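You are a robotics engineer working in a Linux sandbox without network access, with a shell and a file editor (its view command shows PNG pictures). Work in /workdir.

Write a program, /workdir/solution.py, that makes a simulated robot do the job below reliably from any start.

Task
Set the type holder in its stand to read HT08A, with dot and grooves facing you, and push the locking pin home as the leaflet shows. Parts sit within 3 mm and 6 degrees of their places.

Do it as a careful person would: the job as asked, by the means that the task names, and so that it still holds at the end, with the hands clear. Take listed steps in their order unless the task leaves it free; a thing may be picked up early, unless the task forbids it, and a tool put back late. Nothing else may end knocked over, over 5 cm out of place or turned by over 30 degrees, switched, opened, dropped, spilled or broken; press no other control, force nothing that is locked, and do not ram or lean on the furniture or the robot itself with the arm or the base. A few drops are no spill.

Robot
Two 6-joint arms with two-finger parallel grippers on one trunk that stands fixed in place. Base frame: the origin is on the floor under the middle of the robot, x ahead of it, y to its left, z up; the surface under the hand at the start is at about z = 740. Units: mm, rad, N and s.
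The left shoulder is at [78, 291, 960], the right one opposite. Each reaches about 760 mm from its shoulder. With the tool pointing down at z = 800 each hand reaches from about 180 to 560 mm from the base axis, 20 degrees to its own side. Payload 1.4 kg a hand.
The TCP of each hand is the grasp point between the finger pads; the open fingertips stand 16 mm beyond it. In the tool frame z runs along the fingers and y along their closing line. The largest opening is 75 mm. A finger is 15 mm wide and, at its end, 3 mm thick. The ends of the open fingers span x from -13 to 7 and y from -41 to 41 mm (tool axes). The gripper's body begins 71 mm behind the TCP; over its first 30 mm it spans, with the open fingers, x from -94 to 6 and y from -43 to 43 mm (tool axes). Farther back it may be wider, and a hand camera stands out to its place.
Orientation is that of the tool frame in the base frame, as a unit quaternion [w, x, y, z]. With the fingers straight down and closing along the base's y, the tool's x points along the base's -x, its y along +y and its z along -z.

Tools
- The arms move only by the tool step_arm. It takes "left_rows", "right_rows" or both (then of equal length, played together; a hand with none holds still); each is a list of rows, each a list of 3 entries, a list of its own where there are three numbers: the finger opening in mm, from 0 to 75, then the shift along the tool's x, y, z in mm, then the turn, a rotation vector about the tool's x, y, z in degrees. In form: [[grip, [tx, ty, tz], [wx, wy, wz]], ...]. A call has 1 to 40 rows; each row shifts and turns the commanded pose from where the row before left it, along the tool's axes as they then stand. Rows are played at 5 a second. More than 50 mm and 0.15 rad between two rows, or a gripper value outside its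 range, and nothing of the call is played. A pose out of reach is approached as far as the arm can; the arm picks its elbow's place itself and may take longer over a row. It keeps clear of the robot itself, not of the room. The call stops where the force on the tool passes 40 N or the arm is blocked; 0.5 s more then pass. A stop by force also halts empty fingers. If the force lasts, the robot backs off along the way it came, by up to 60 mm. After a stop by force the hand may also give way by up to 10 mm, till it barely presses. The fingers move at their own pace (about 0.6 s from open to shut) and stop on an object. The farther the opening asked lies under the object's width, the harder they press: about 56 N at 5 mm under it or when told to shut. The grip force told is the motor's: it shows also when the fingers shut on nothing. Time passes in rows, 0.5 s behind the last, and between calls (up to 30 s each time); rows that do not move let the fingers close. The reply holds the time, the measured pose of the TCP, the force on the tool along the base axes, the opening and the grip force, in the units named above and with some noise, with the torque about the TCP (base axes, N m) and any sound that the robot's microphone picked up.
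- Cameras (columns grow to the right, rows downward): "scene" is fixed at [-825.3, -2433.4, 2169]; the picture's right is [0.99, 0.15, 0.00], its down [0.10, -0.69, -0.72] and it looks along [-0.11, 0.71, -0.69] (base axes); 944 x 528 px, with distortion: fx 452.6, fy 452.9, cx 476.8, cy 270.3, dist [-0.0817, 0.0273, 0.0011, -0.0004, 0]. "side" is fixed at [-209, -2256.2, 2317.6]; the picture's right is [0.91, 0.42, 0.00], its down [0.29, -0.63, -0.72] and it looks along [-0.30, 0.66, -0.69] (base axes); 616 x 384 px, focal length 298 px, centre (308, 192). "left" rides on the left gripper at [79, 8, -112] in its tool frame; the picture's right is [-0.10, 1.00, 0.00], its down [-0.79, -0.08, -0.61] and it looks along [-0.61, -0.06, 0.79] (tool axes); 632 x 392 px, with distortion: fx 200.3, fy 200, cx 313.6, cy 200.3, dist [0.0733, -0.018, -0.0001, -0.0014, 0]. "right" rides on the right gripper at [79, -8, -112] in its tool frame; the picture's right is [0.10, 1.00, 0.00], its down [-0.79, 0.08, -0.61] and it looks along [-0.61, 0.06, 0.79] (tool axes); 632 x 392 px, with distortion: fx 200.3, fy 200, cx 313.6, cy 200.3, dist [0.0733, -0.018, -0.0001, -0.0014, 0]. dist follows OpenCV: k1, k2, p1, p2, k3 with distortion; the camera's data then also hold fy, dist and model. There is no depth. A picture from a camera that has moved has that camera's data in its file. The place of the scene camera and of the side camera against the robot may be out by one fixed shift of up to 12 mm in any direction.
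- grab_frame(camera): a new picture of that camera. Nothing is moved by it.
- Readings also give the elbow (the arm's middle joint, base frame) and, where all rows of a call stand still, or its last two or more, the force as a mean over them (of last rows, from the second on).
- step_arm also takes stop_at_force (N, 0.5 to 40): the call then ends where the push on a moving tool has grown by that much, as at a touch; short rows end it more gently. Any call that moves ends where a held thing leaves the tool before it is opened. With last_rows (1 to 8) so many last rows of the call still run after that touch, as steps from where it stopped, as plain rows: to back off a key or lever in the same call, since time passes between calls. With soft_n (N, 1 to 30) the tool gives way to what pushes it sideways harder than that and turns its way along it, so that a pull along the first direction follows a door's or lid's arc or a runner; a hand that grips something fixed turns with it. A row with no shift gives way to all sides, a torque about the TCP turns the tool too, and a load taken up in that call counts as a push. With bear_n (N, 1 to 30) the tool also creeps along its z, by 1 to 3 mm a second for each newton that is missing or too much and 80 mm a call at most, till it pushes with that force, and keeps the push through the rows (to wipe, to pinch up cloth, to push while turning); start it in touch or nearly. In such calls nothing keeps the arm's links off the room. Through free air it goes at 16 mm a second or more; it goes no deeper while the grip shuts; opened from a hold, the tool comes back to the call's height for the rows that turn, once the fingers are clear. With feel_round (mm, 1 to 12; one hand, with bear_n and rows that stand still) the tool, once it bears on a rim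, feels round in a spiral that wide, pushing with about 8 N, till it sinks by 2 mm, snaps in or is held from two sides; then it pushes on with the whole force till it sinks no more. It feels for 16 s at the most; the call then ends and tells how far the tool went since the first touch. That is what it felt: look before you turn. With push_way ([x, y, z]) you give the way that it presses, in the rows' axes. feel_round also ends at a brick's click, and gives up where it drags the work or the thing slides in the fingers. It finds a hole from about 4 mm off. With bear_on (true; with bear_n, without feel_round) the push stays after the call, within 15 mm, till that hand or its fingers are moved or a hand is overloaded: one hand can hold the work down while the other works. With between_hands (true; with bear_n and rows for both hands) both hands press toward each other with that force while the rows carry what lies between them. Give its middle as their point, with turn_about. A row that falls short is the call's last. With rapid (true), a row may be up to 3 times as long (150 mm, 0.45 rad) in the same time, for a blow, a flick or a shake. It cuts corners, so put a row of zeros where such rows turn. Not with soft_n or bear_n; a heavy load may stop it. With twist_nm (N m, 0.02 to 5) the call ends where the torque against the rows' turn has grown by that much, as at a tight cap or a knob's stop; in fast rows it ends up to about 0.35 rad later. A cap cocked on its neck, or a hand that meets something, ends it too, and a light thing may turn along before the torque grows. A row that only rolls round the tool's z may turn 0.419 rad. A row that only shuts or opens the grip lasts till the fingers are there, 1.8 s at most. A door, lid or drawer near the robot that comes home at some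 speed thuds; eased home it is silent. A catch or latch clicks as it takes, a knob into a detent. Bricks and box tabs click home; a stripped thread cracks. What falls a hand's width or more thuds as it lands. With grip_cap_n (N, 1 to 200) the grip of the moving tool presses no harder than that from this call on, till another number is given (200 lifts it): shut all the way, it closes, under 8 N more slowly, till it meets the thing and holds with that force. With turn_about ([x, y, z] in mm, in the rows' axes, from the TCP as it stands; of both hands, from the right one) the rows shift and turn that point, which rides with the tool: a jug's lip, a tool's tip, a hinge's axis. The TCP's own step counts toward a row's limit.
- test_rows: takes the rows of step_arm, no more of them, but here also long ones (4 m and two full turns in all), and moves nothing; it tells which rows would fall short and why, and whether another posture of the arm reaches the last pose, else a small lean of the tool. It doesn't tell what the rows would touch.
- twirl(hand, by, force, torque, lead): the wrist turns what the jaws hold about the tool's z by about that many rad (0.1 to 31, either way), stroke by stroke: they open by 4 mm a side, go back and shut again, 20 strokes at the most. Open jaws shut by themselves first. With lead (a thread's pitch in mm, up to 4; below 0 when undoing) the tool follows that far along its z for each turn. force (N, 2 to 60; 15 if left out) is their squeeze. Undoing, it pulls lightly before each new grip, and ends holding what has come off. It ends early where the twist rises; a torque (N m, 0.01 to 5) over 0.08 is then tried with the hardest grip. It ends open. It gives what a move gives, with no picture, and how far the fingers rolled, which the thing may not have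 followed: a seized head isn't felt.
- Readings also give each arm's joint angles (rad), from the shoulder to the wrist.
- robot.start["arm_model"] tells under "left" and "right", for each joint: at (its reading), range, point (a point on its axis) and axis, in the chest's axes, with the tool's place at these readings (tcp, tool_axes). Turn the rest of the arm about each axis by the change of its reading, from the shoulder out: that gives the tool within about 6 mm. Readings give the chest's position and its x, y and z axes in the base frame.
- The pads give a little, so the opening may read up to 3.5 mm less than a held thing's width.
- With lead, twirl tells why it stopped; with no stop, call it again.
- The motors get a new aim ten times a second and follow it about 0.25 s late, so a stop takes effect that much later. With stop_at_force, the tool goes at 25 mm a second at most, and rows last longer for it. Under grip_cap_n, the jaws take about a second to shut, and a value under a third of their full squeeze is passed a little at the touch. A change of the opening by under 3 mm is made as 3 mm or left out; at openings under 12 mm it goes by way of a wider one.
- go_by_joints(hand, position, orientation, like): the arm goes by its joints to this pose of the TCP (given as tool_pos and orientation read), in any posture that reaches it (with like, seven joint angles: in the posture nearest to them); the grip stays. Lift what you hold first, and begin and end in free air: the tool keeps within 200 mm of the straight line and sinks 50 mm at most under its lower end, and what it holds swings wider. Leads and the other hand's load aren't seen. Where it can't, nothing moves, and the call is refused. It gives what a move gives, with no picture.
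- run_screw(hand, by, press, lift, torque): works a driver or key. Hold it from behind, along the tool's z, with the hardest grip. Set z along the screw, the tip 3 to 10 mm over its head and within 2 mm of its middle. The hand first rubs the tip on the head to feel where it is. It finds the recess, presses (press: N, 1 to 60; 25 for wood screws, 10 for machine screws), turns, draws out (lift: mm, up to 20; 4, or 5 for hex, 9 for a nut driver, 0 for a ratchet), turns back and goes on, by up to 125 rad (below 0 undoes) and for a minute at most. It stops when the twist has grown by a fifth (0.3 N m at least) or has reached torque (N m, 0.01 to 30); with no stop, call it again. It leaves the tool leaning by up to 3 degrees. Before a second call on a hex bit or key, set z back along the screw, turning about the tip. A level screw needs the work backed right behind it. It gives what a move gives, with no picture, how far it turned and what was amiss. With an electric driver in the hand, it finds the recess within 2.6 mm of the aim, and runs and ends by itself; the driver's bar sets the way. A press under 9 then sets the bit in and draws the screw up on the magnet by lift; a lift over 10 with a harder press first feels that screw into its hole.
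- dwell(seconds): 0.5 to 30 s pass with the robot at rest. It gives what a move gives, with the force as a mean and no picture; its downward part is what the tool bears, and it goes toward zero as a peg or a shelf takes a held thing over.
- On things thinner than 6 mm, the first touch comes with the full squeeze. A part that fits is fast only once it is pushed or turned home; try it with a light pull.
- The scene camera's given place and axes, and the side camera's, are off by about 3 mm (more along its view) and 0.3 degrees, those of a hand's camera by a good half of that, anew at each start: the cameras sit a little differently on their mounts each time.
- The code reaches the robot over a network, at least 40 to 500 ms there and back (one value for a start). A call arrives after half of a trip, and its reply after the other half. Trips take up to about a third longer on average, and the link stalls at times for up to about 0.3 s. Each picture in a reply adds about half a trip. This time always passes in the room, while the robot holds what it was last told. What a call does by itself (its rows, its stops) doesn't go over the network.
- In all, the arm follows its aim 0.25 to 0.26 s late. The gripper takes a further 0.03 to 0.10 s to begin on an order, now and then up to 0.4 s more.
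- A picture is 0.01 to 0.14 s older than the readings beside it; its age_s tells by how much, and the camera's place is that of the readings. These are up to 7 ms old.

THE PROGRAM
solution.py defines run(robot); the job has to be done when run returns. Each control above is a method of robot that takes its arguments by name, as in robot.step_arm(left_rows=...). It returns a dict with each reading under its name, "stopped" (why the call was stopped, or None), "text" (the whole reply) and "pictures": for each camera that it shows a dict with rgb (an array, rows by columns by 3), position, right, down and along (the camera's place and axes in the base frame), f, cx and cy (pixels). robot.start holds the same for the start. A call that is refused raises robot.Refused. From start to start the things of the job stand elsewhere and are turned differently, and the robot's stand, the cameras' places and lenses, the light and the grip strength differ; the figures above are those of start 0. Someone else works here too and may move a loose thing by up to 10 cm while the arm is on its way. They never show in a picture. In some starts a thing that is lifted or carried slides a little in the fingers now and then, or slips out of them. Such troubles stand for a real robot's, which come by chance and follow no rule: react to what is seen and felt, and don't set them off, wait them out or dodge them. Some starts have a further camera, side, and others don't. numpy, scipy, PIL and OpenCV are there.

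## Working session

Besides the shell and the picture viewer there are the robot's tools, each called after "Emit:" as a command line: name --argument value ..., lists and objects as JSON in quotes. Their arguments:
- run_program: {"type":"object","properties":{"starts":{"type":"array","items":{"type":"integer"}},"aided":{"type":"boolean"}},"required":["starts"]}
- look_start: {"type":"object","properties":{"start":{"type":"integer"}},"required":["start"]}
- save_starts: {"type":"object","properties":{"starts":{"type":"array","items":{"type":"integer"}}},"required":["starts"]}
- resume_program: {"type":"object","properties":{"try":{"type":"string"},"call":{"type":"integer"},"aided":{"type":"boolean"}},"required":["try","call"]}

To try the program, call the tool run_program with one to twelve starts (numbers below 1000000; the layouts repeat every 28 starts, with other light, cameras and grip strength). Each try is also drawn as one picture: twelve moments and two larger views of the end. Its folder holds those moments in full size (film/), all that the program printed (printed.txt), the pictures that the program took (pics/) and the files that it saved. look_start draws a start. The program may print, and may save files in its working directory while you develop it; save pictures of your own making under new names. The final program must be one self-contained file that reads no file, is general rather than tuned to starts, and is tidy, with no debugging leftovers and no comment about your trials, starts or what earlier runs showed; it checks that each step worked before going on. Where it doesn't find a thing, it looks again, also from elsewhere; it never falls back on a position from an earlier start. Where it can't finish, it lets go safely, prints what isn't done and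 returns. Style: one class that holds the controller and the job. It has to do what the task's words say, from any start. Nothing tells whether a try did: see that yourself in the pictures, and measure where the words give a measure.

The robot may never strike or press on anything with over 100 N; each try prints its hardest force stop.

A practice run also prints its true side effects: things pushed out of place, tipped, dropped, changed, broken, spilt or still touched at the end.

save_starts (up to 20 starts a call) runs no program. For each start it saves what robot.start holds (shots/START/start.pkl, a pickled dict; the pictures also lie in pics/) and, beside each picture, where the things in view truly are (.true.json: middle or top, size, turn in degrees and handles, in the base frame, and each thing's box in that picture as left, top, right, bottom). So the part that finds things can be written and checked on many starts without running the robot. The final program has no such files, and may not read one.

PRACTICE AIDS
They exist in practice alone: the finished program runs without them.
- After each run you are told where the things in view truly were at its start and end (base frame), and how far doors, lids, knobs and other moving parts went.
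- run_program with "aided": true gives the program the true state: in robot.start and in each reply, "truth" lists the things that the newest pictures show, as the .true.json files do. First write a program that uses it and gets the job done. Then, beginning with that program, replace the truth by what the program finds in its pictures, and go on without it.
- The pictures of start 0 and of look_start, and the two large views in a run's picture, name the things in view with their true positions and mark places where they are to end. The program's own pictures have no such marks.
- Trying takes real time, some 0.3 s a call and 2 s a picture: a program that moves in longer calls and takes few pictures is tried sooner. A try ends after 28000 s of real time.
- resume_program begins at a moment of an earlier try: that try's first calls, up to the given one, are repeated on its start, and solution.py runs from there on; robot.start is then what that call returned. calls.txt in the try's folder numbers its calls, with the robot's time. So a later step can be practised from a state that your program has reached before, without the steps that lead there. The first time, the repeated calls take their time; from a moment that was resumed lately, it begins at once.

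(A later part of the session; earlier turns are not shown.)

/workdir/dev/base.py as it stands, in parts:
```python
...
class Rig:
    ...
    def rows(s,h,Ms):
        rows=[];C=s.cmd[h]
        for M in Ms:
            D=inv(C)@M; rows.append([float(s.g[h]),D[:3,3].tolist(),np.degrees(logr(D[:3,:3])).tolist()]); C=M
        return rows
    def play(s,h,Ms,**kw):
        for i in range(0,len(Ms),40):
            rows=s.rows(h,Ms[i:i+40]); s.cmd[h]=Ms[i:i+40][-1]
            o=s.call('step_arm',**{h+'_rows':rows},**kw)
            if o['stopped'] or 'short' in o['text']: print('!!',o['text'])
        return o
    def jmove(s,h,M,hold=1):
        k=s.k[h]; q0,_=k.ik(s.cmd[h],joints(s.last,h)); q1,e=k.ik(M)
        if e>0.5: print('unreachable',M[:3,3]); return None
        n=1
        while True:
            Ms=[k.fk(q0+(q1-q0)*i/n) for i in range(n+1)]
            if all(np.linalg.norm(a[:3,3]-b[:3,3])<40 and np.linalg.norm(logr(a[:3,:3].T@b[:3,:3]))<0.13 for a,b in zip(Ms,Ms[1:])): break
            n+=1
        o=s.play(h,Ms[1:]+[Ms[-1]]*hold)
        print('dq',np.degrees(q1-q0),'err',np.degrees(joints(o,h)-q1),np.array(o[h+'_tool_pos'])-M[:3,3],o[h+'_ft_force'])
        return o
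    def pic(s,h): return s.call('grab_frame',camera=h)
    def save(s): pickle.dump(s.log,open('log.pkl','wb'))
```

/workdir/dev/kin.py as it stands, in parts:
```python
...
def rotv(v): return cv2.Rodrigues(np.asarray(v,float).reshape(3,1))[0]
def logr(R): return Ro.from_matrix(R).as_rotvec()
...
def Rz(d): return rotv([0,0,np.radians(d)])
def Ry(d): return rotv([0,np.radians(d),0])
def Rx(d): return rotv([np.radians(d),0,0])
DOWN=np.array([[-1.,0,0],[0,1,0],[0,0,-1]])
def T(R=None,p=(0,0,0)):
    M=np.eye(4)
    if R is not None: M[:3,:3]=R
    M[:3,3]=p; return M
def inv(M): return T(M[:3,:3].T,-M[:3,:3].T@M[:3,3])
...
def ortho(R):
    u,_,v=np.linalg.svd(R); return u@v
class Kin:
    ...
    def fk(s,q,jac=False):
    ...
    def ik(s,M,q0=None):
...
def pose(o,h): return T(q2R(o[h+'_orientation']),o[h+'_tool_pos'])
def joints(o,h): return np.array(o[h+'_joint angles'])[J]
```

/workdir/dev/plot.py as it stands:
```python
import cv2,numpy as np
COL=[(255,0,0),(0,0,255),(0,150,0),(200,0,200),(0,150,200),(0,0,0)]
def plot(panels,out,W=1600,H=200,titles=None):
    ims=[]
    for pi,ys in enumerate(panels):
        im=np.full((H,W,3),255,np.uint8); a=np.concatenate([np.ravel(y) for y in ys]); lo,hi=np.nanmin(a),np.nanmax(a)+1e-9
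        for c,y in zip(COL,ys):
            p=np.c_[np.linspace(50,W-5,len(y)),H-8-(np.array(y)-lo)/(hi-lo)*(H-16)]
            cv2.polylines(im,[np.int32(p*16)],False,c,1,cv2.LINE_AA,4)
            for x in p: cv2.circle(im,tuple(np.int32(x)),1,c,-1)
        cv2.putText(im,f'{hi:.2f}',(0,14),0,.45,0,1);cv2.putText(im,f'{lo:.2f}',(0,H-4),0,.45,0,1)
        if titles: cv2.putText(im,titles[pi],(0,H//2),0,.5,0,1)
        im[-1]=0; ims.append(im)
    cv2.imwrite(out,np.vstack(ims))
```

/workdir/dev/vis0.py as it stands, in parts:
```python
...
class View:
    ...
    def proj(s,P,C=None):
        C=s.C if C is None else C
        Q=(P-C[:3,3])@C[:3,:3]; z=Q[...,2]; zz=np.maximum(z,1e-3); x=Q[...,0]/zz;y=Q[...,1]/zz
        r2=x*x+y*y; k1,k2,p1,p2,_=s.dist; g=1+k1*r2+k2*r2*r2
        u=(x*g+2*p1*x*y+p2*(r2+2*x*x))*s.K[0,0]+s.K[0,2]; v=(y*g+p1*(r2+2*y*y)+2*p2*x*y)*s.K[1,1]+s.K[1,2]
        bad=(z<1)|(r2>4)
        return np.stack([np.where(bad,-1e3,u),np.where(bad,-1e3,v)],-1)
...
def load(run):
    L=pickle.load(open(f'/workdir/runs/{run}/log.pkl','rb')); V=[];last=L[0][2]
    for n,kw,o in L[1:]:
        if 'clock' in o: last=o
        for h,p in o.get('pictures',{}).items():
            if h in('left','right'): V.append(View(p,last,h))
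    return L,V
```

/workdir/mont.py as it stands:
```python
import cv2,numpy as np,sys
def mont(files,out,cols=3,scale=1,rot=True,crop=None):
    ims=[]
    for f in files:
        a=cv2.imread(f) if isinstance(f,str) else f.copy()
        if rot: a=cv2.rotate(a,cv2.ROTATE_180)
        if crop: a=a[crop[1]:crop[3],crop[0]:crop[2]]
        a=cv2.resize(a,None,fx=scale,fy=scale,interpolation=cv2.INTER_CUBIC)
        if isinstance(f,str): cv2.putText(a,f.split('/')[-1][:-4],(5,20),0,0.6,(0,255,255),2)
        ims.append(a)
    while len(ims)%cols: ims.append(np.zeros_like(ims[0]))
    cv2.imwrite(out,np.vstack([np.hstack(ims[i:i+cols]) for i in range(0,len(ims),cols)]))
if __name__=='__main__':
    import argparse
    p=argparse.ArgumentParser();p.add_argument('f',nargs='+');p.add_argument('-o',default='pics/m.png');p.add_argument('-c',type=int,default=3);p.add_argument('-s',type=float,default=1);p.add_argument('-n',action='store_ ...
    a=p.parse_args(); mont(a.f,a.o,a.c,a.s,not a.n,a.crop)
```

View /workdir/pics/m.png

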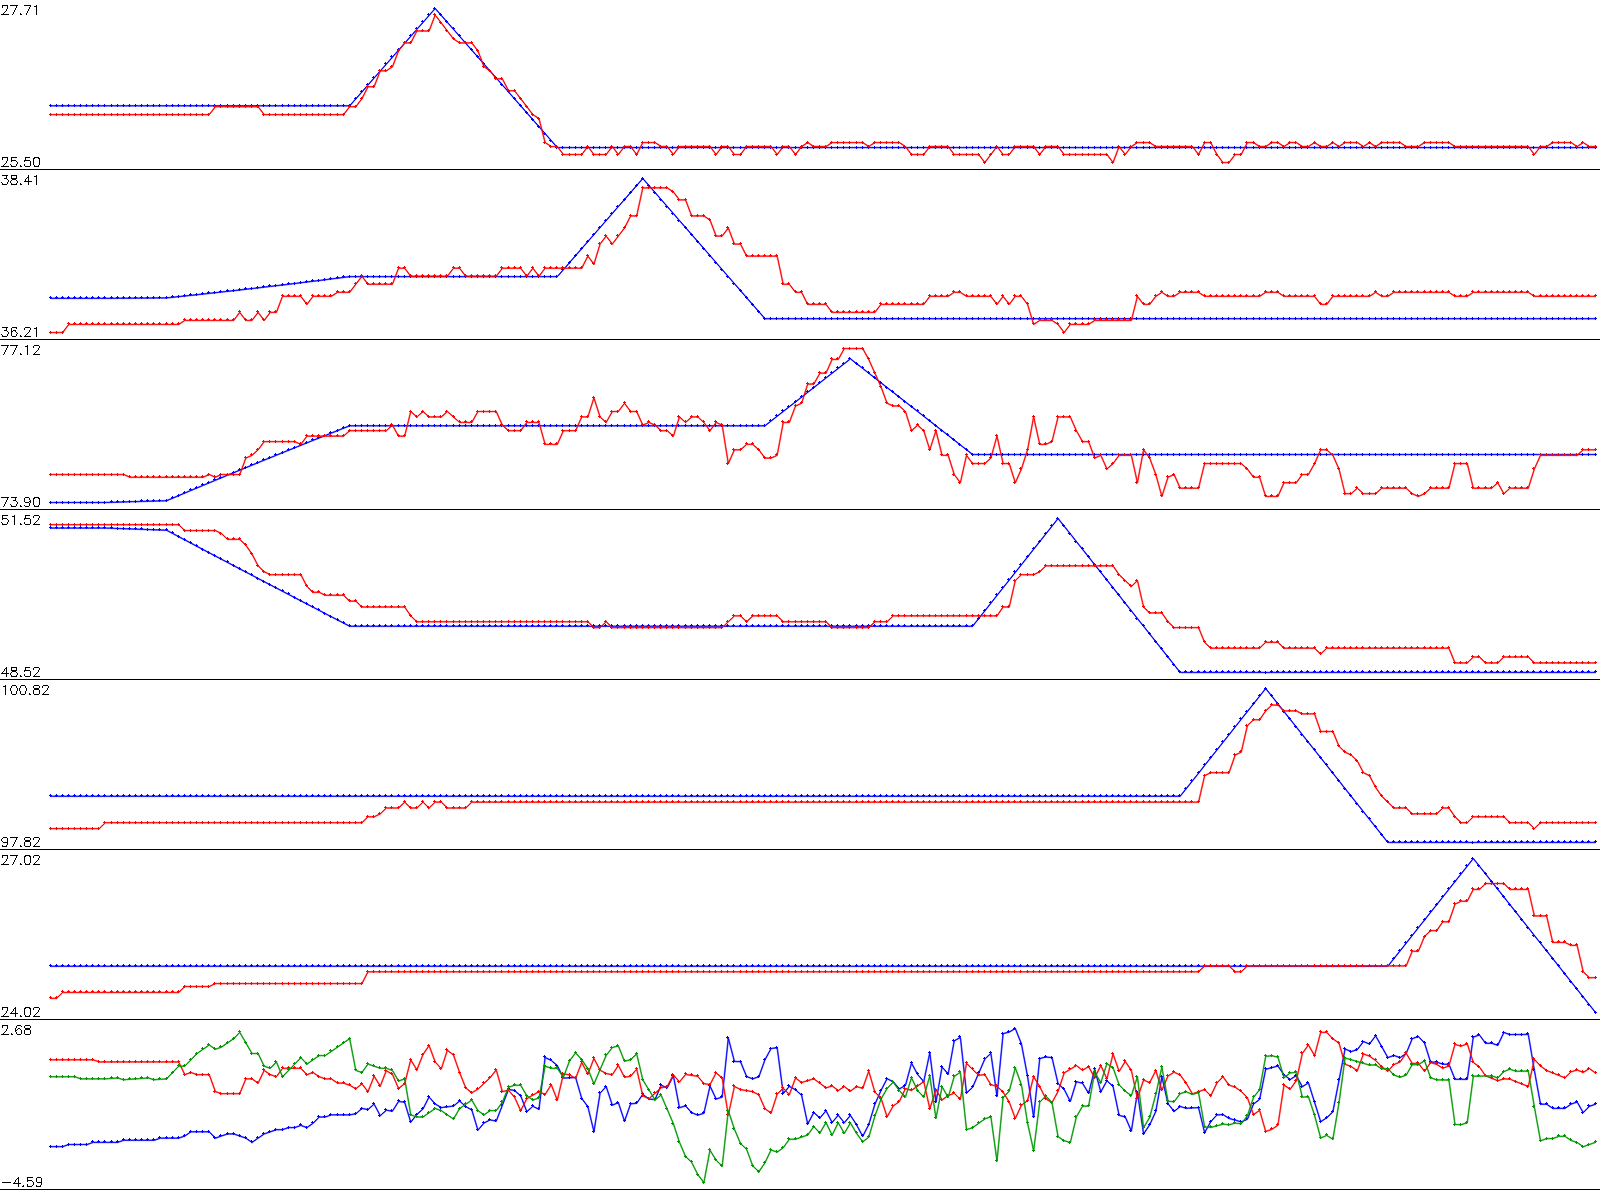

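```bash
cd /workdir; cat > dev/exp.py <<'E'
from base import *
def run(robot):
    a=Rig(robot); h='left'; k=a.k[h]
    M=T(Ry(-20)@DOWN,[480,100,930]); a.jmove(h,M,0)
    D=[]
    def rep(t,o,M): 
        P=pose(o,h); D.append((t,o['clock'],k.ik(M)[0],k.ik(P,joints(o,h))[0],M[:3,3].copy(),P[:3,3],np.r_[o[h+'_ft_force'],o[h+'_torque']]))
    for step,n,sg in((.1,5,-1),(.2,3,-1),(.4,1,-1),(.1,15,-1),(.5,3,1),(1.5,1,1),(.05,30,-1),(.3,5,-1)):
        for i in range(30):
            Ms=[]
            for j in range(n):
                M=M.copy();M[2,3]+=sg*step; Ms.append(M)
            rep(f'z{step}',a.play(h,Ms),M)
    pickle.dump(D,open('D.pkl','wb'))
E
cat > /tmp/p.py <<'E'
import sys;sys.path.insert(0,'dev')
from plot import *
from kin import *
import pickle
k=Kin(pickle.load(open('shots/2/start.pkl','rb')),'left')
D=pickle.load(open(sys.argv[1]+'/D.pkl','rb'))
c=np.degrees([d[2] for d in D]);m=np.degrees([d[3] for d in D]);pc=np.array([d[4] for d in D]);pm=np.array([d[5] for d in D])
tau=np.array([k.fk(d[3],True)[1].T@(d[6]*[1e-3,1e-3,1e-3,1,1,1]) for d in D])
plot([[(m-c)[:,j],tau[:,j]*(.5 if j<3 else 2)] for j in range(6)]+[list((pm-pc).T)],'pics/m.png',H=170)
E
```

```text
(no output)
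```

Emit:
run_program --starts '[2]'

```text
start 2: the program ran to its end; ended at 518 s after 241 calls; force stops 0; side effects: none; picture: runs/008_start2/film.png
truly, at the start (base frame, mm): type holder middle [479.0, 191.0, 773.0], turned 12.0 degrees; figure eight type middle [427.0, 322.0, 761.0], turned 86.0 degrees; letter a type middle [579.0, 93.0, 761.0], turned -157.0 degrees; letter h type middle [412.0, -34.0, 761.0], turned -109.0 degrees; figure zero type middle [345.0, 25.0, 761.0], turned -19.0 degrees; letter t type middle [476.0, 355.0, 761.0], turned -162.0 degrees; locking pin middle [542.0, -121.0, 745.0], turned 169.0 degrees; knurled nut middle [320.0, -425.0, 752.0], turned -90.0 degrees; large collet middle [315.0, -345.0, 760.0], turned -90.0 degrees; letter v type middle [317.0, 219.0, 767.0], turned -90.0 degrees; letter m type middle [363.0, 173.0, 767.0], turned -90.0 degrees; letter x type middle [317.0, 127.0, 767.0], turned -90.0 degrees; small collet middle [315.0, -280.0, 760.0], turned -90.0 degrees; type block middle [340.0, 150.0, 748.0], turned -90.0 degrees; holder block middle [500.0, 250.0, 759.0], turned -90.0 degrees; medium collet middle [315.0, -215.0, 760.0], turned -90.0 degrees
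truly, at the end (base frame, mm): type holder middle [479.0, 191.0, 773.0], turned 12.0 degrees; figure eight type middle [427.0, 322.0, 761.0], turned 86.0 degrees; letter a type middle [579.0, 93.0, 761.0], turned -157.0 degrees; letter h type middle [412.0, -34.0, 761.0], turned -109.0 degrees; figure zero type middle [345.0, 25.0, 761.0], turned -19.0 degrees; letter t type middle [476.0, 355.0, 761.0], turned -162.0 degrees; locking pin middle [542.0, -121.0, 745.0], turned 169.0 degrees; letter m type middle [363.0, 173.0, 767.0], turned -90.0 degrees; holder block middle [500.0, 250.0, 759.0], turned -90.0 degrees; type block middle [340.0, 150.0, 748.0], turned -90.0 degrees; letter x type middle [317.0, 127.0, 767.0], turned -90.0 degrees; knurled nut middle [320.0, -425.0, 752.0], turned -90.0 degrees; large collet middle [315.0, -345.0, 760.0], turned -90.0 degrees; pin rest middle [462.0, -90.0, 752.0], turned -88.0 degrees; letter v type middle [317.0, 219.0, 767.0], turned -90.0 degrees; leaflet middle [730.0, 195.0, 873.0], turned -98.0 degrees
dq [ 13.26  26.87 -20.46 -24.09   8.86  12.33] err [-0.13 -0.23  0.33  1.04 -0.92 -0.91] [-5.6  1.7 -0.5] [-3.7, 2.4, -1.5]
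```

```bash
cd /workdir; python3 /tmp/p.py runs/008_start2
```

```text
(no output)
```

View /workdir/pics/m.png

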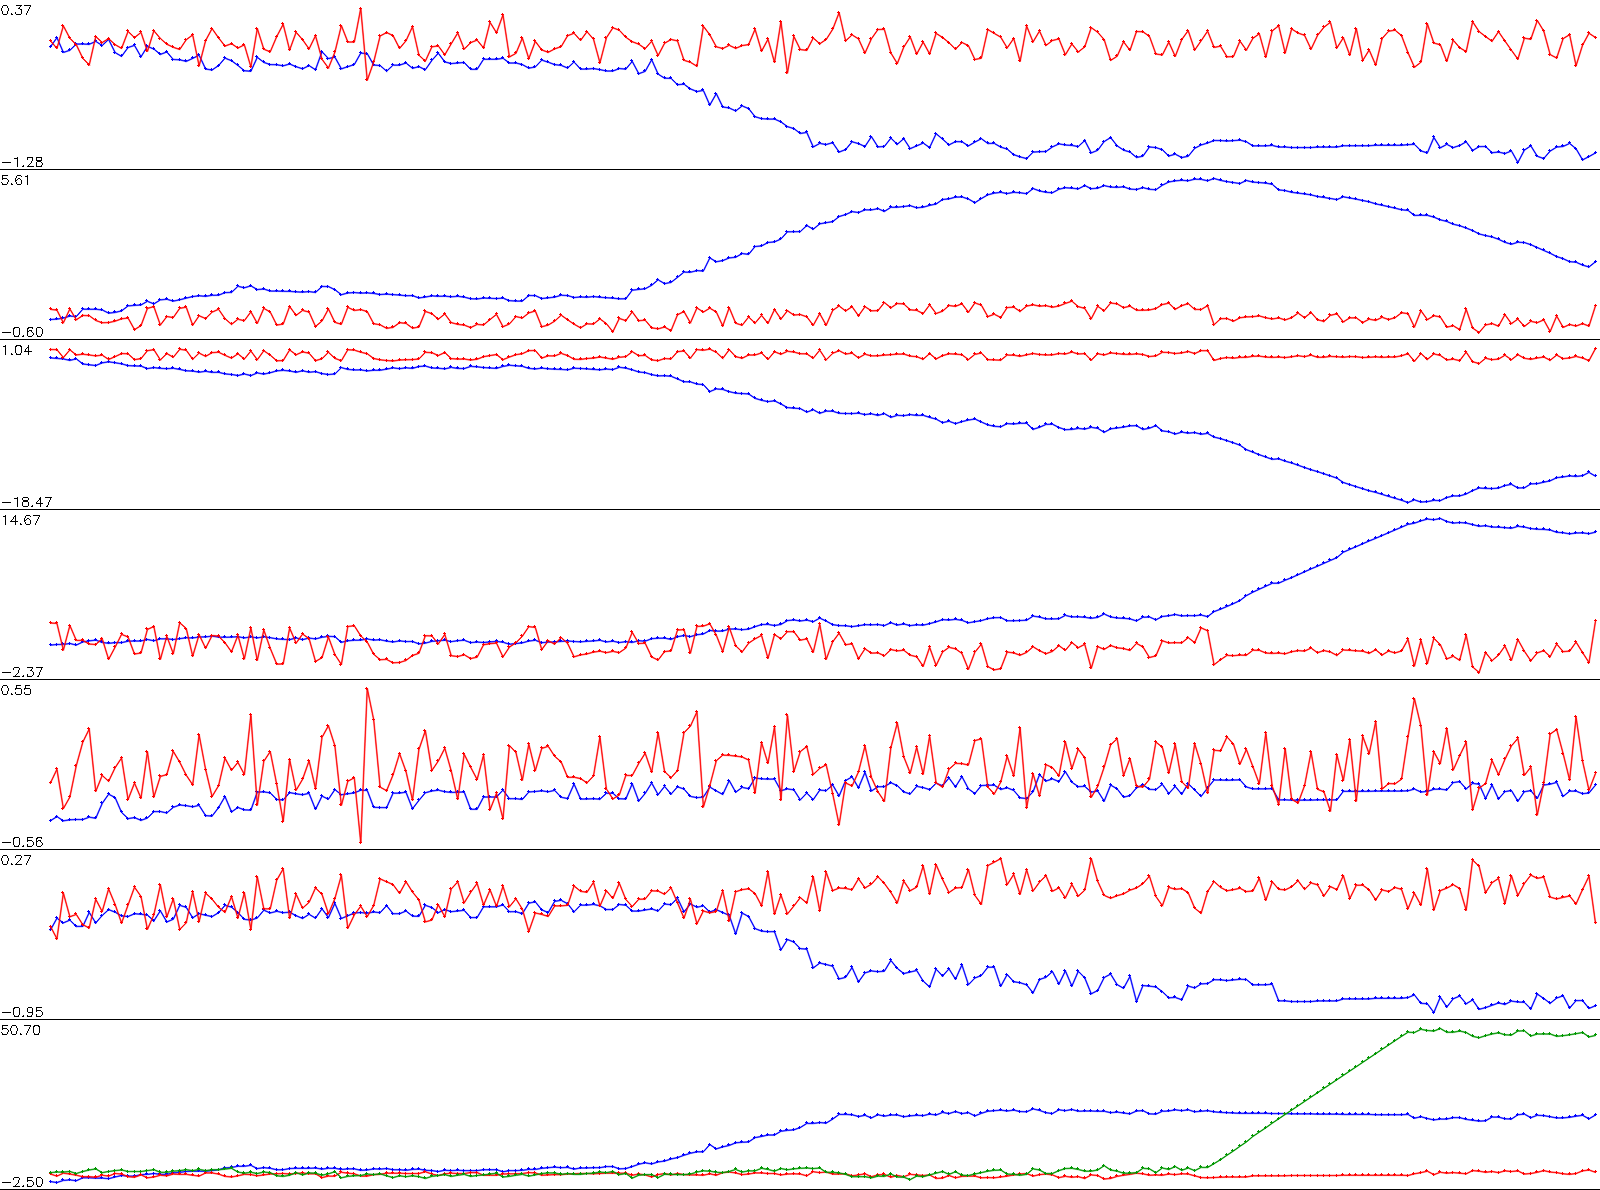

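```bash
cd /workdir; python3 - <<'E'
s=open('dev/base.py').read()
s=s.replace("D=inv(C)@M; rows.append([float(s.g[h]),D[:3,3].tolist(),np.degrees(logr(D[:3,:3])).tolist()]); C=M\n        return rows","D=inv(C)@M; t=D[:3,3].round(1); w=np.degrees(logr(D[:3,:3])).round(1); rows.append([float(s.g[h]),t.tolist(),w.tolist()]); C=C@T(rotv(np.radians(w)),t)\n        s.cmd[h]=C\n        return rows")
s=s.replace("; s.cmd[h]=Ms[i:i+40][-1]","")
open('dev/base.py','w').write(s)
s=open('dev/exp.py').read()
s=s.replace("((.1,5,-1),(.2,3,-1),(.4,1,-1),(.1,15,-1),(.5,3,1),(1.5,1,1),(.05,30,-1),(.3,5,-1))","((.1,3,-1),(.05,6,-1),(.1,1,-1),(.3,1,-1),(.1,15,-1),(.5,3,1),(1.5,1,1),(.3,5,-1))")
open('dev/exp.py','w').write(s)
E
```

```text
(no output)
```

Emit:
run_program --starts '[2]'

```text
start 2: the program ran to its end; ended at 351 s after 241 calls; force stops 0; side effects: none; picture: runs/009_start2/film.png
truly, at the start (base frame, mm): type holder middle [479.0, 191.0, 773.0], turned 12.0 degrees; figure eight type middle [427.0, 322.0, 761.0], turned 86.0 degrees; letter a type middle [579.0, 93.0, 761.0], turned -157.0 degrees; letter h type middle [412.0, -34.0, 761.0], turned -109.0 degrees; figure zero type middle [345.0, 25.0, 761.0], turned -19.0 degrees; letter t type middle [476.0, 355.0, 761.0], turned -162.0 degrees; locking pin middle [542.0, -121.0, 745.0], turned 169.0 degrees; knurled nut middle [320.0, -425.0, 752.0], turned -90.0 degrees; large collet middle [315.0, -345.0, 760.0], turned -90.0 degrees; letter v type middle [317.0, 219.0, 767.0], turned -90.0 degrees; letter m type middle [363.0, 173.0, 767.0], turned -90.0 degrees; letter x type middle [317.0, 127.0, 767.0], turned -90.0 degrees; small collet middle [315.0, -280.0, 760.0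], turned -90.0 degrees; type block middle [340.0, 150.0, 748.0], turned -90.0 degrees; holder block middle [500.0, 250.0, 759.0], turned -90.0 degrees; medium collet middle [315.0, -215.0, 760.0], turned -90.0 degrees
truly, at the end (base frame, mm): type holder middle [479.0, 191.0, 773.0], turned 12.0 degrees; figure eight type middle [427.0, 322.0, 761.0], turned 86.0 degrees; letter a type middle [579.0, 93.0, 761.0], turned -157.0 degrees; letter h type middle [412.0, -34.0, 761.0], turned -109.0 degrees; figure zero type middle [345.0, 25.0, 761.0], turned -19.0 degrees; letter t type middle [476.0, 355.0, 761.0], turned -162.0 degrees; locking pin middle [542.0, -121.0, 745.0], turned 169.0 degrees; letter m type middle [363.0, 173.0, 767.0], turned -90.0 degrees; holder block middle [500.0, 250.0, 759.0], turned -90.0 degrees; letter x type middle [317.0, 127.0, 767.0], turned -90.0 degrees; type block middle [340.0, 150.0, 748.0], turned -90.0 degrees; knurled nut middle [320.0, -425.0, 752.0], turned -90.0 degrees; large collet middle [315.0, -345.0, 760.0], turned -90.0 degrees; letter v type middle [317.0, 219.0, 767.0], turned -90.0 degrees; pin rest middle [462.0, -90.0, 752.0], turned -88.0 degrees; small collet middle [315.0, -280.0, 760.0], turned -90.0 degrees
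dq [ 13.26  26.87 -20.46 -24.09   8.86  12.33] err [-0.13 -0.63  0.85  0.76 -0.8  -0.91] [-6.3  2.2 -0.2] [-4.0, 2.5, -1.5]
```

```bash
cd /workdir; python3 /tmp/p.py runs/009_start2
```

```text
(no output)
```

View /workdir/pics/m.png

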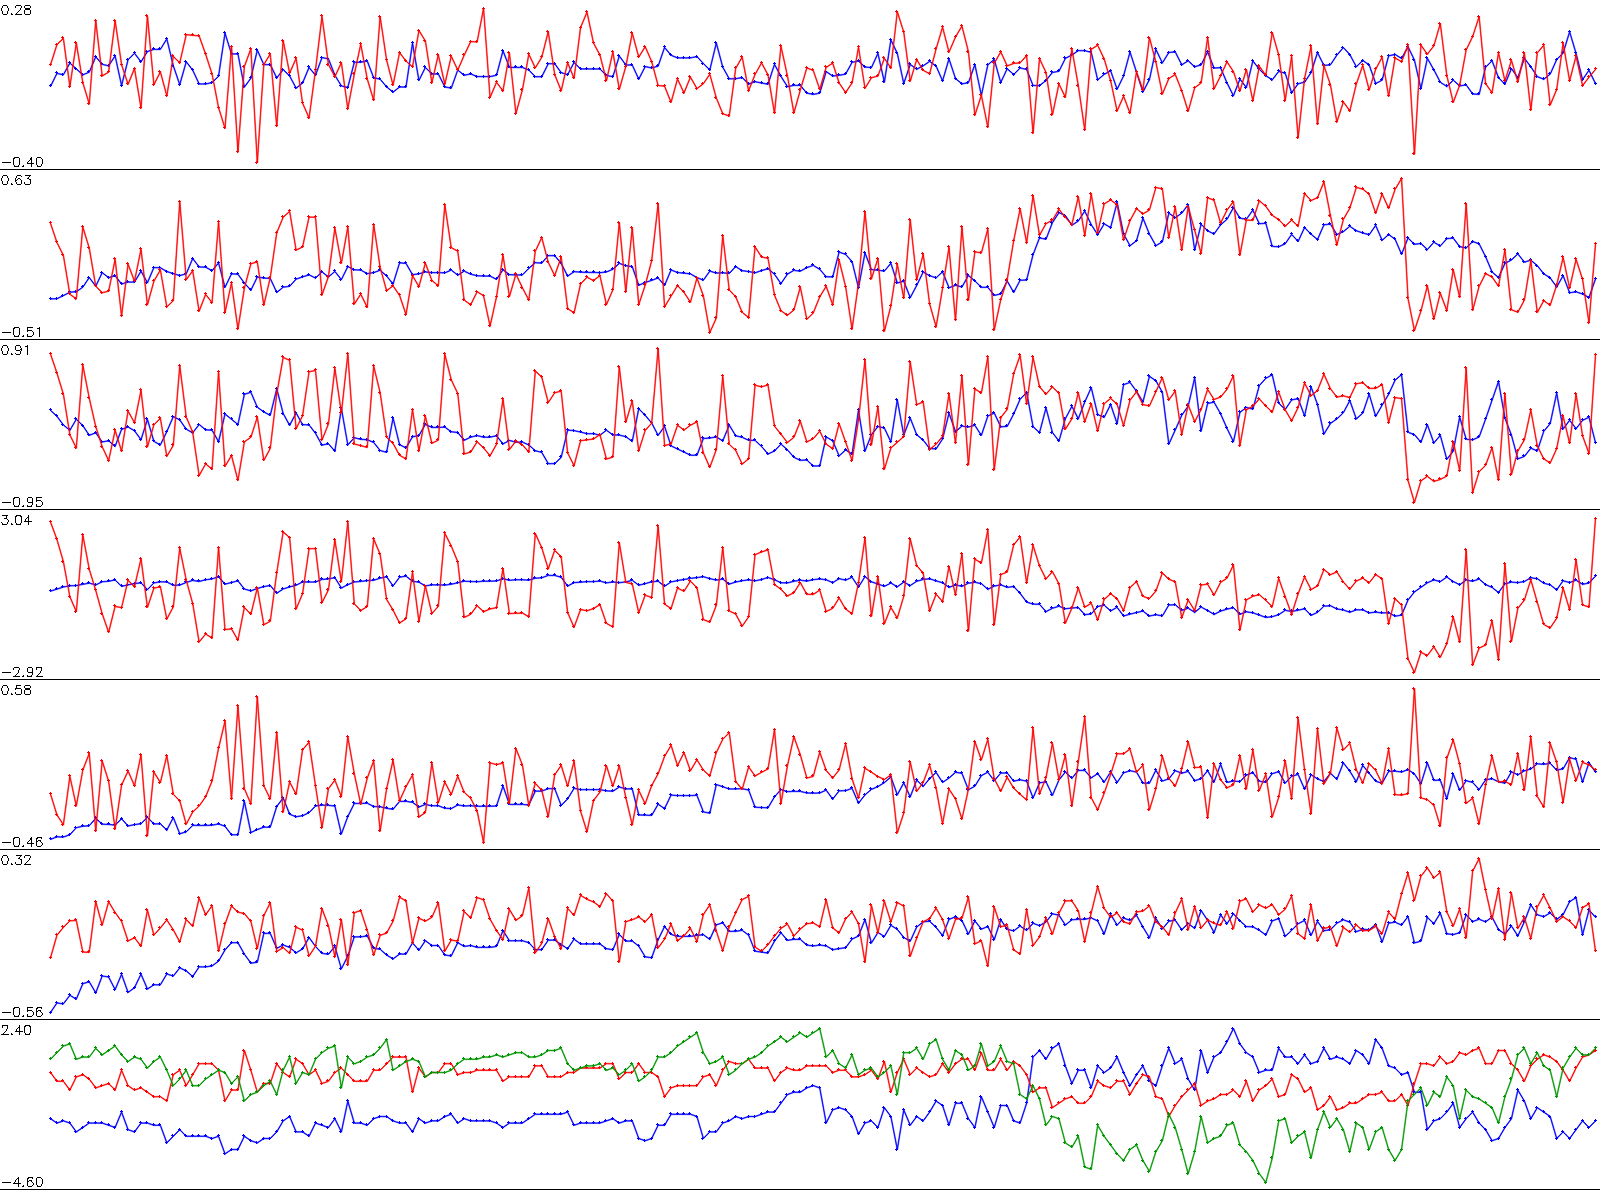

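```bash
cd /workdir; cat > dev/exp.py <<'E'
from base import *
def run(robot):
    a=Rig(robot); rng=np.random.default_rng(1); t=time.time()
    X={h:inv(a.k[h].M)@T(ortho(np.array([robot.start['pictures'][h][n] for n in('right','down','along')]).T),robot.start['pictures'][h]['position']) for h in a.k}
    home={h:a.cmd[h].copy() for h in a.k}
    th={t['name']:np.array(t['centre']) for t in robot.start['truth']}
    stand=th['type block']+[140,-40,25]
    def ok(h,M,zmin):
        q,e=a.k[h].ik(M)
        if e>0.01 or np.any(q<a.k[h].rng[:,0]+.1) or np.any(q>a.k[h].rng[:,1]-.1) or q[2]<0.45: return False
        q0=joints(a.last,h)
        P=np.array([[0,-42,16,1],[0,42,16,1],[110,0,-112,1],[-94,-70,-71,1],[-94,70,-71,1]]).T
        for u in np.linspace(0,1,10):
            W=a.k[h].fk(q0+(q-q0)*u)@P
            if W[2].min()<zmin or W[0].max()>stand[0]+140 or W[1].max()>430: return False
        return True
    def views(h,c,n,d=(130,190),zmin=822):
        tries=0
        while n and tries<3000:
            tries+=1
            R=Rz(rng.uniform(-130,130))@Ry(-rng.uniform(-15,40))@Rx(rng.uniform(-25,25))@DOWN
            C=T(R)@X[h]; ray=np.array([rng.uniform(-.7,.7),rng.uniform(-.65,-.25),1]); ray/=np.linalg.norm(ray)
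            M=T(R,c-C[:3,:3]@ray*rng.uniform(*d)-C[:3,3])
            if not ok(h,M,zmin): continue
            a.jmove(h,M,4); a.pic(h); n-=1
    a.jmove('right',T(DOWN,[250,-380,980]))
    views('left',np.array([400,100,740]),10,(260,330))
    views('left',stand,12); views('left',th['type holder']+[0,0,15],14); 
    for n in('figure zero type','letter t type','figure eight type','letter h type','letter a type'): views('left',th[n],5,(110,160),812)
    a.jmove('left',T(DOWN,[250,380,980]))
    views('right',np.array([400,0,740]),10,(260,330))
    views('right',th['locking pin'],10,(110,170),805)
    views('right',th['pin rest'],4,(130,170),812)
    a.save(); print(time.time()-t)
E
sed -i "s/        print('dq'/        if 0: print('dq'/" dev/base.py
```

```text
(no output)
```

Emit:
run_program --starts '[11]' --aided true

```text
start 11: the program ran to its end; ended at 213 s after 98 calls; force stops 0; side effects: none; picture: runs/010_start11/film.png
truly, at the start (base frame, mm): type holder middle [246.0, 131.0, 773.0], turned -101.0 degrees; figure eight type middle [392.0, 35.0, 761.0], turned 123.0 degrees; letter a type middle [576.0, 87.0, 761.0], turned 143.0 degrees; letter h type middle [309.0, 288.0, 761.0], turned 126.0 degrees; figure zero type middle [441.0, 230.0, 761.0], turned -141.0 degrees; letter t type middle [549.0, 4.0, 761.0], turned -138.0 degrees; locking pin middle [281.0, -115.0, 745.0], turned -4.0 degrees; pin rest middle [350.0, -45.0, 752.0], turned -90.0 degrees; letter v type middle [317.0, 219.0, 767.0], turned -90.0 degrees; letter x type middle [317.0, 127.0, 767.0], turned -90.0 degrees; letter m type middle [363.0, 173.0, 767.0], turned -90.0 degrees; medium collet middle [315.0, -215.0, 760.0], turned -90.0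 degrees; type block middle [340.0, 150.0, 748.0], turned -90.0 degrees; chuck body middle [405.0, -218.0, 779.0], turned -90.0 degrees; small collet middle [315.0, -280.0, 760.0], turned -90.0 degrees; chuck body middle [475.0, -218.0, 779.0], turned -90.0 degrees
truly, at the end (base frame, mm): type holder middle [246.0, 131.0, 773.0], turned -101.0 degrees; figure eight type middle [392.0, 35.0, 761.0], turned 123.0 degrees; letter a type middle [576.0, 87.0, 761.0], turned 143.0 degrees; letter h type middle [309.0, 288.0, 761.0], turned 126.0 degrees; figure zero type middle [441.0, 230.0, 761.0], turned -141.0 degrees; letter t type middle [549.0, 4.0, 761.0], turned -138.0 degrees; locking pin middle [281.0, -115.0, 745.0], turned -4.0 degrees; medium collet middle [315.0, -215.0, 760.0], turned -90.0 degrees; chuck body middle [405.0, -218.0, 779.0], turned -90.0 degrees; pin rest middle [350.0, -45.0, 752.0], turned -90.0 degrees; small collet middle [315.0, -280.0, 760.0], turned -90.0 degrees; chuck body middle [475.0, -218.0, 779.0], turned -90.0 degrees; chuck block middle [475.0, -218.0, 755.0], turned -90.0 degrees; large collet middle [315.0, -345.0, 760.0], turned -90.0 degrees; chuck body middle [545.0, -218.0, 779.0], turned -90.0 degrees; letter v type middle [317.0, 219.0, 767.0], turned -90.0 degrees
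156.94169092178345
```

```bash
cd /workdir; ls runs/010_start11/pics/*.png | wc -l; python3 mont.py $(ls runs/010_start11/pics/*.png | sed -n 15,53p) -n -c 6 -s 0.5 --crop 0 0 632 260; cat > /tmp/c.py <<'E'
import sys;sys.path.insert(0,'/workdir/dev')
from vis0 import *
X,Y=np.meshgrid(np.arange(200,620,5),np.arange(-200,380,5));P=np.stack([X,Y,X*0+740],-1).reshape(-1,3)
def st(v):
    uv=v.proj(P); uv=uv[(uv[:,0]>0)&(uv[:,0]<631)&(uv[:,1]>0)&(uv[:,1]<160)].astype(int)
    if len(uv)<100: return None
    im=cv2.GaussianBlur(v.rgb.astype(np.float32),(0,0),1)+3; l=np.log(im[uv[:,1],uv[:,0]]); c=np.c_[l[:,0]-l[:,1],l[:,1]-l[:,2],np.exp(l.mean(1))]
    m=np.median(c,0); return np.r_[m,1.48*np.median(np.abs(c-m),0)]
for s in range(28):
    o=pickle.load(open(f'shots/{s}/start.pkl','rb'))
    print(s,*[st(View(o['pictures'][h],o,h)) for h in('left','right')])
L,V=load('005_start2'); A=np.array([x for x in map(st,V) if x is not None]); print(A.mean(0),A.std(0))
E
python3 /tmp/c.py
```

```text
52
0 [  0.04   0.22 119.5    0.02   0.07  44.96] [ 0.09  0.27 98.56  0.02  0.05 44.93]
1 [  0.08   0.21 119.88   0.02   0.06  33.95] [  0.11   0.23 111.61   0.02   0.03  30.8 ]
2 [  0.04   0.16 131.24   0.01   0.03  15.43] [  0.11   0.22 120.29   0.01   0.01  10.88]
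3 [  0.1    0.25 121.22   0.01   0.03  15.96] [  0.04   0.2  115.92   0.01   0.01  14.53]
4 [  0.12   0.22 116.54   0.02   0.05  44.55] [  0.11   0.25 108.34   0.01   0.02  35.45]
5 [  0.08   0.25 115.55   0.01   0.05  23.14] [ 0.08  0.26 98.14  0.01  0.03 20.01]
6 [  0.14   0.23 142.64   0.01   0.03  17.71] [  0.07   0.2  123.94   0.02   0.02  19.31]
7 [ -0.02   0.1  119.16   0.03   0.1   54.02] [ 0.05  0.1  54.    0.05  0.04 26.61]
8 [  0.08   0.23 147.26   0.01   0.04  22.03] [  0.1    0.26 122.31   0.02   0.05  47.81]
9 [  0.13   0.21 118.08   0.04   0.11  43.45] [  0.14   0.24 103.39   0.04   0.07  56.55]
10 [  0.07   0.21 120.83   0.02   0.05  37.81] [  0.09   0.24 113.13   0.01   0.03  31.42]
11 [  0.1    0.24 114.51   0.02   0.05  36.39] [ 0.14  0.27 98.7   0.02  0.03 32.63]
12 [  0.07   0.21 125.1    0.02   0.07  43.73] [ 0.1   0.28 95.61  0.02  0.05 38.44]
13 [  0.11   0.19 127.85   0.02   0.07  38.6 ] [  0.03   0.17 102.15   0.02   0.06  42.32]
14 [  0.09   0.19 133.79   0.02   0.04  25.54] [  0.09   0.23 111.37   0.02   0.03  21.35]
15 [  0.1    0.24 133.48   0.02   0.06  38.03] [ 0.09  0.25 94.31  0.01  0.03 23.67]
16 [  0.03   0.17 135.48   0.01   0.06  46.39] [  0.08   0.2  121.96   0.01   0.04  42.72]
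17 [  0.11   0.22 136.     0.02   0.06  21.67] [  0.11   0.24 112.79   0.01   0.01  17.97]
18 [  0.2    0.31 132.28   0.02   0.04  20.26] [  0.13   0.24 126.94   0.02   0.03  18.04]
19 [  0.11   0.25 129.76   0.02   0.05  49.25] [  0.13   0.26 110.41   0.02   0.03  32.4 ]
20 [  0.12   0.27 155.49   0.01   0.05  42.6 ] [  0.09   0.29 128.94   0.01   0.03  25.54]
21 [  0.12   0.28 126.7    0.02   0.02  14.33] [  0.14   0.28 101.87   0.02   0.02  19.91]
22 [  0.12   0.21 154.24   0.02   0.1   40.65] [-0.04  0.13 67.8   0.02  0.04 27.54]
23 [  0.11   0.25 119.28   0.02   0.08  39.83] [  0.11   0.24 102.57   0.02   0.04  42.17]
24 [  0.07   0.2  147.61   0.01   0.05  36.99] [  0.08   0.28 105.05   0.01   0.03  31.5 ]
25 [  0.11   0.21 133.09   0.02   0.05  38.68] [  0.08   0.21 107.75   0.02   0.04  48.08]
26 [  0.14   0.28 160.69   0.02   0.06  62.5 ] [  0.1    0.25 125.62   0.02   0.05  42.93]
27 [  0.03   0.17 116.62   0.03   0.12  43.33] [ 0.04  0.12 88.76  0.04  0.11 35.78]
[  0.05   0.16 118.02   0.02   0.03  24.44] [ 0.    0.01 10.25  0.    0.01  6.39]
```

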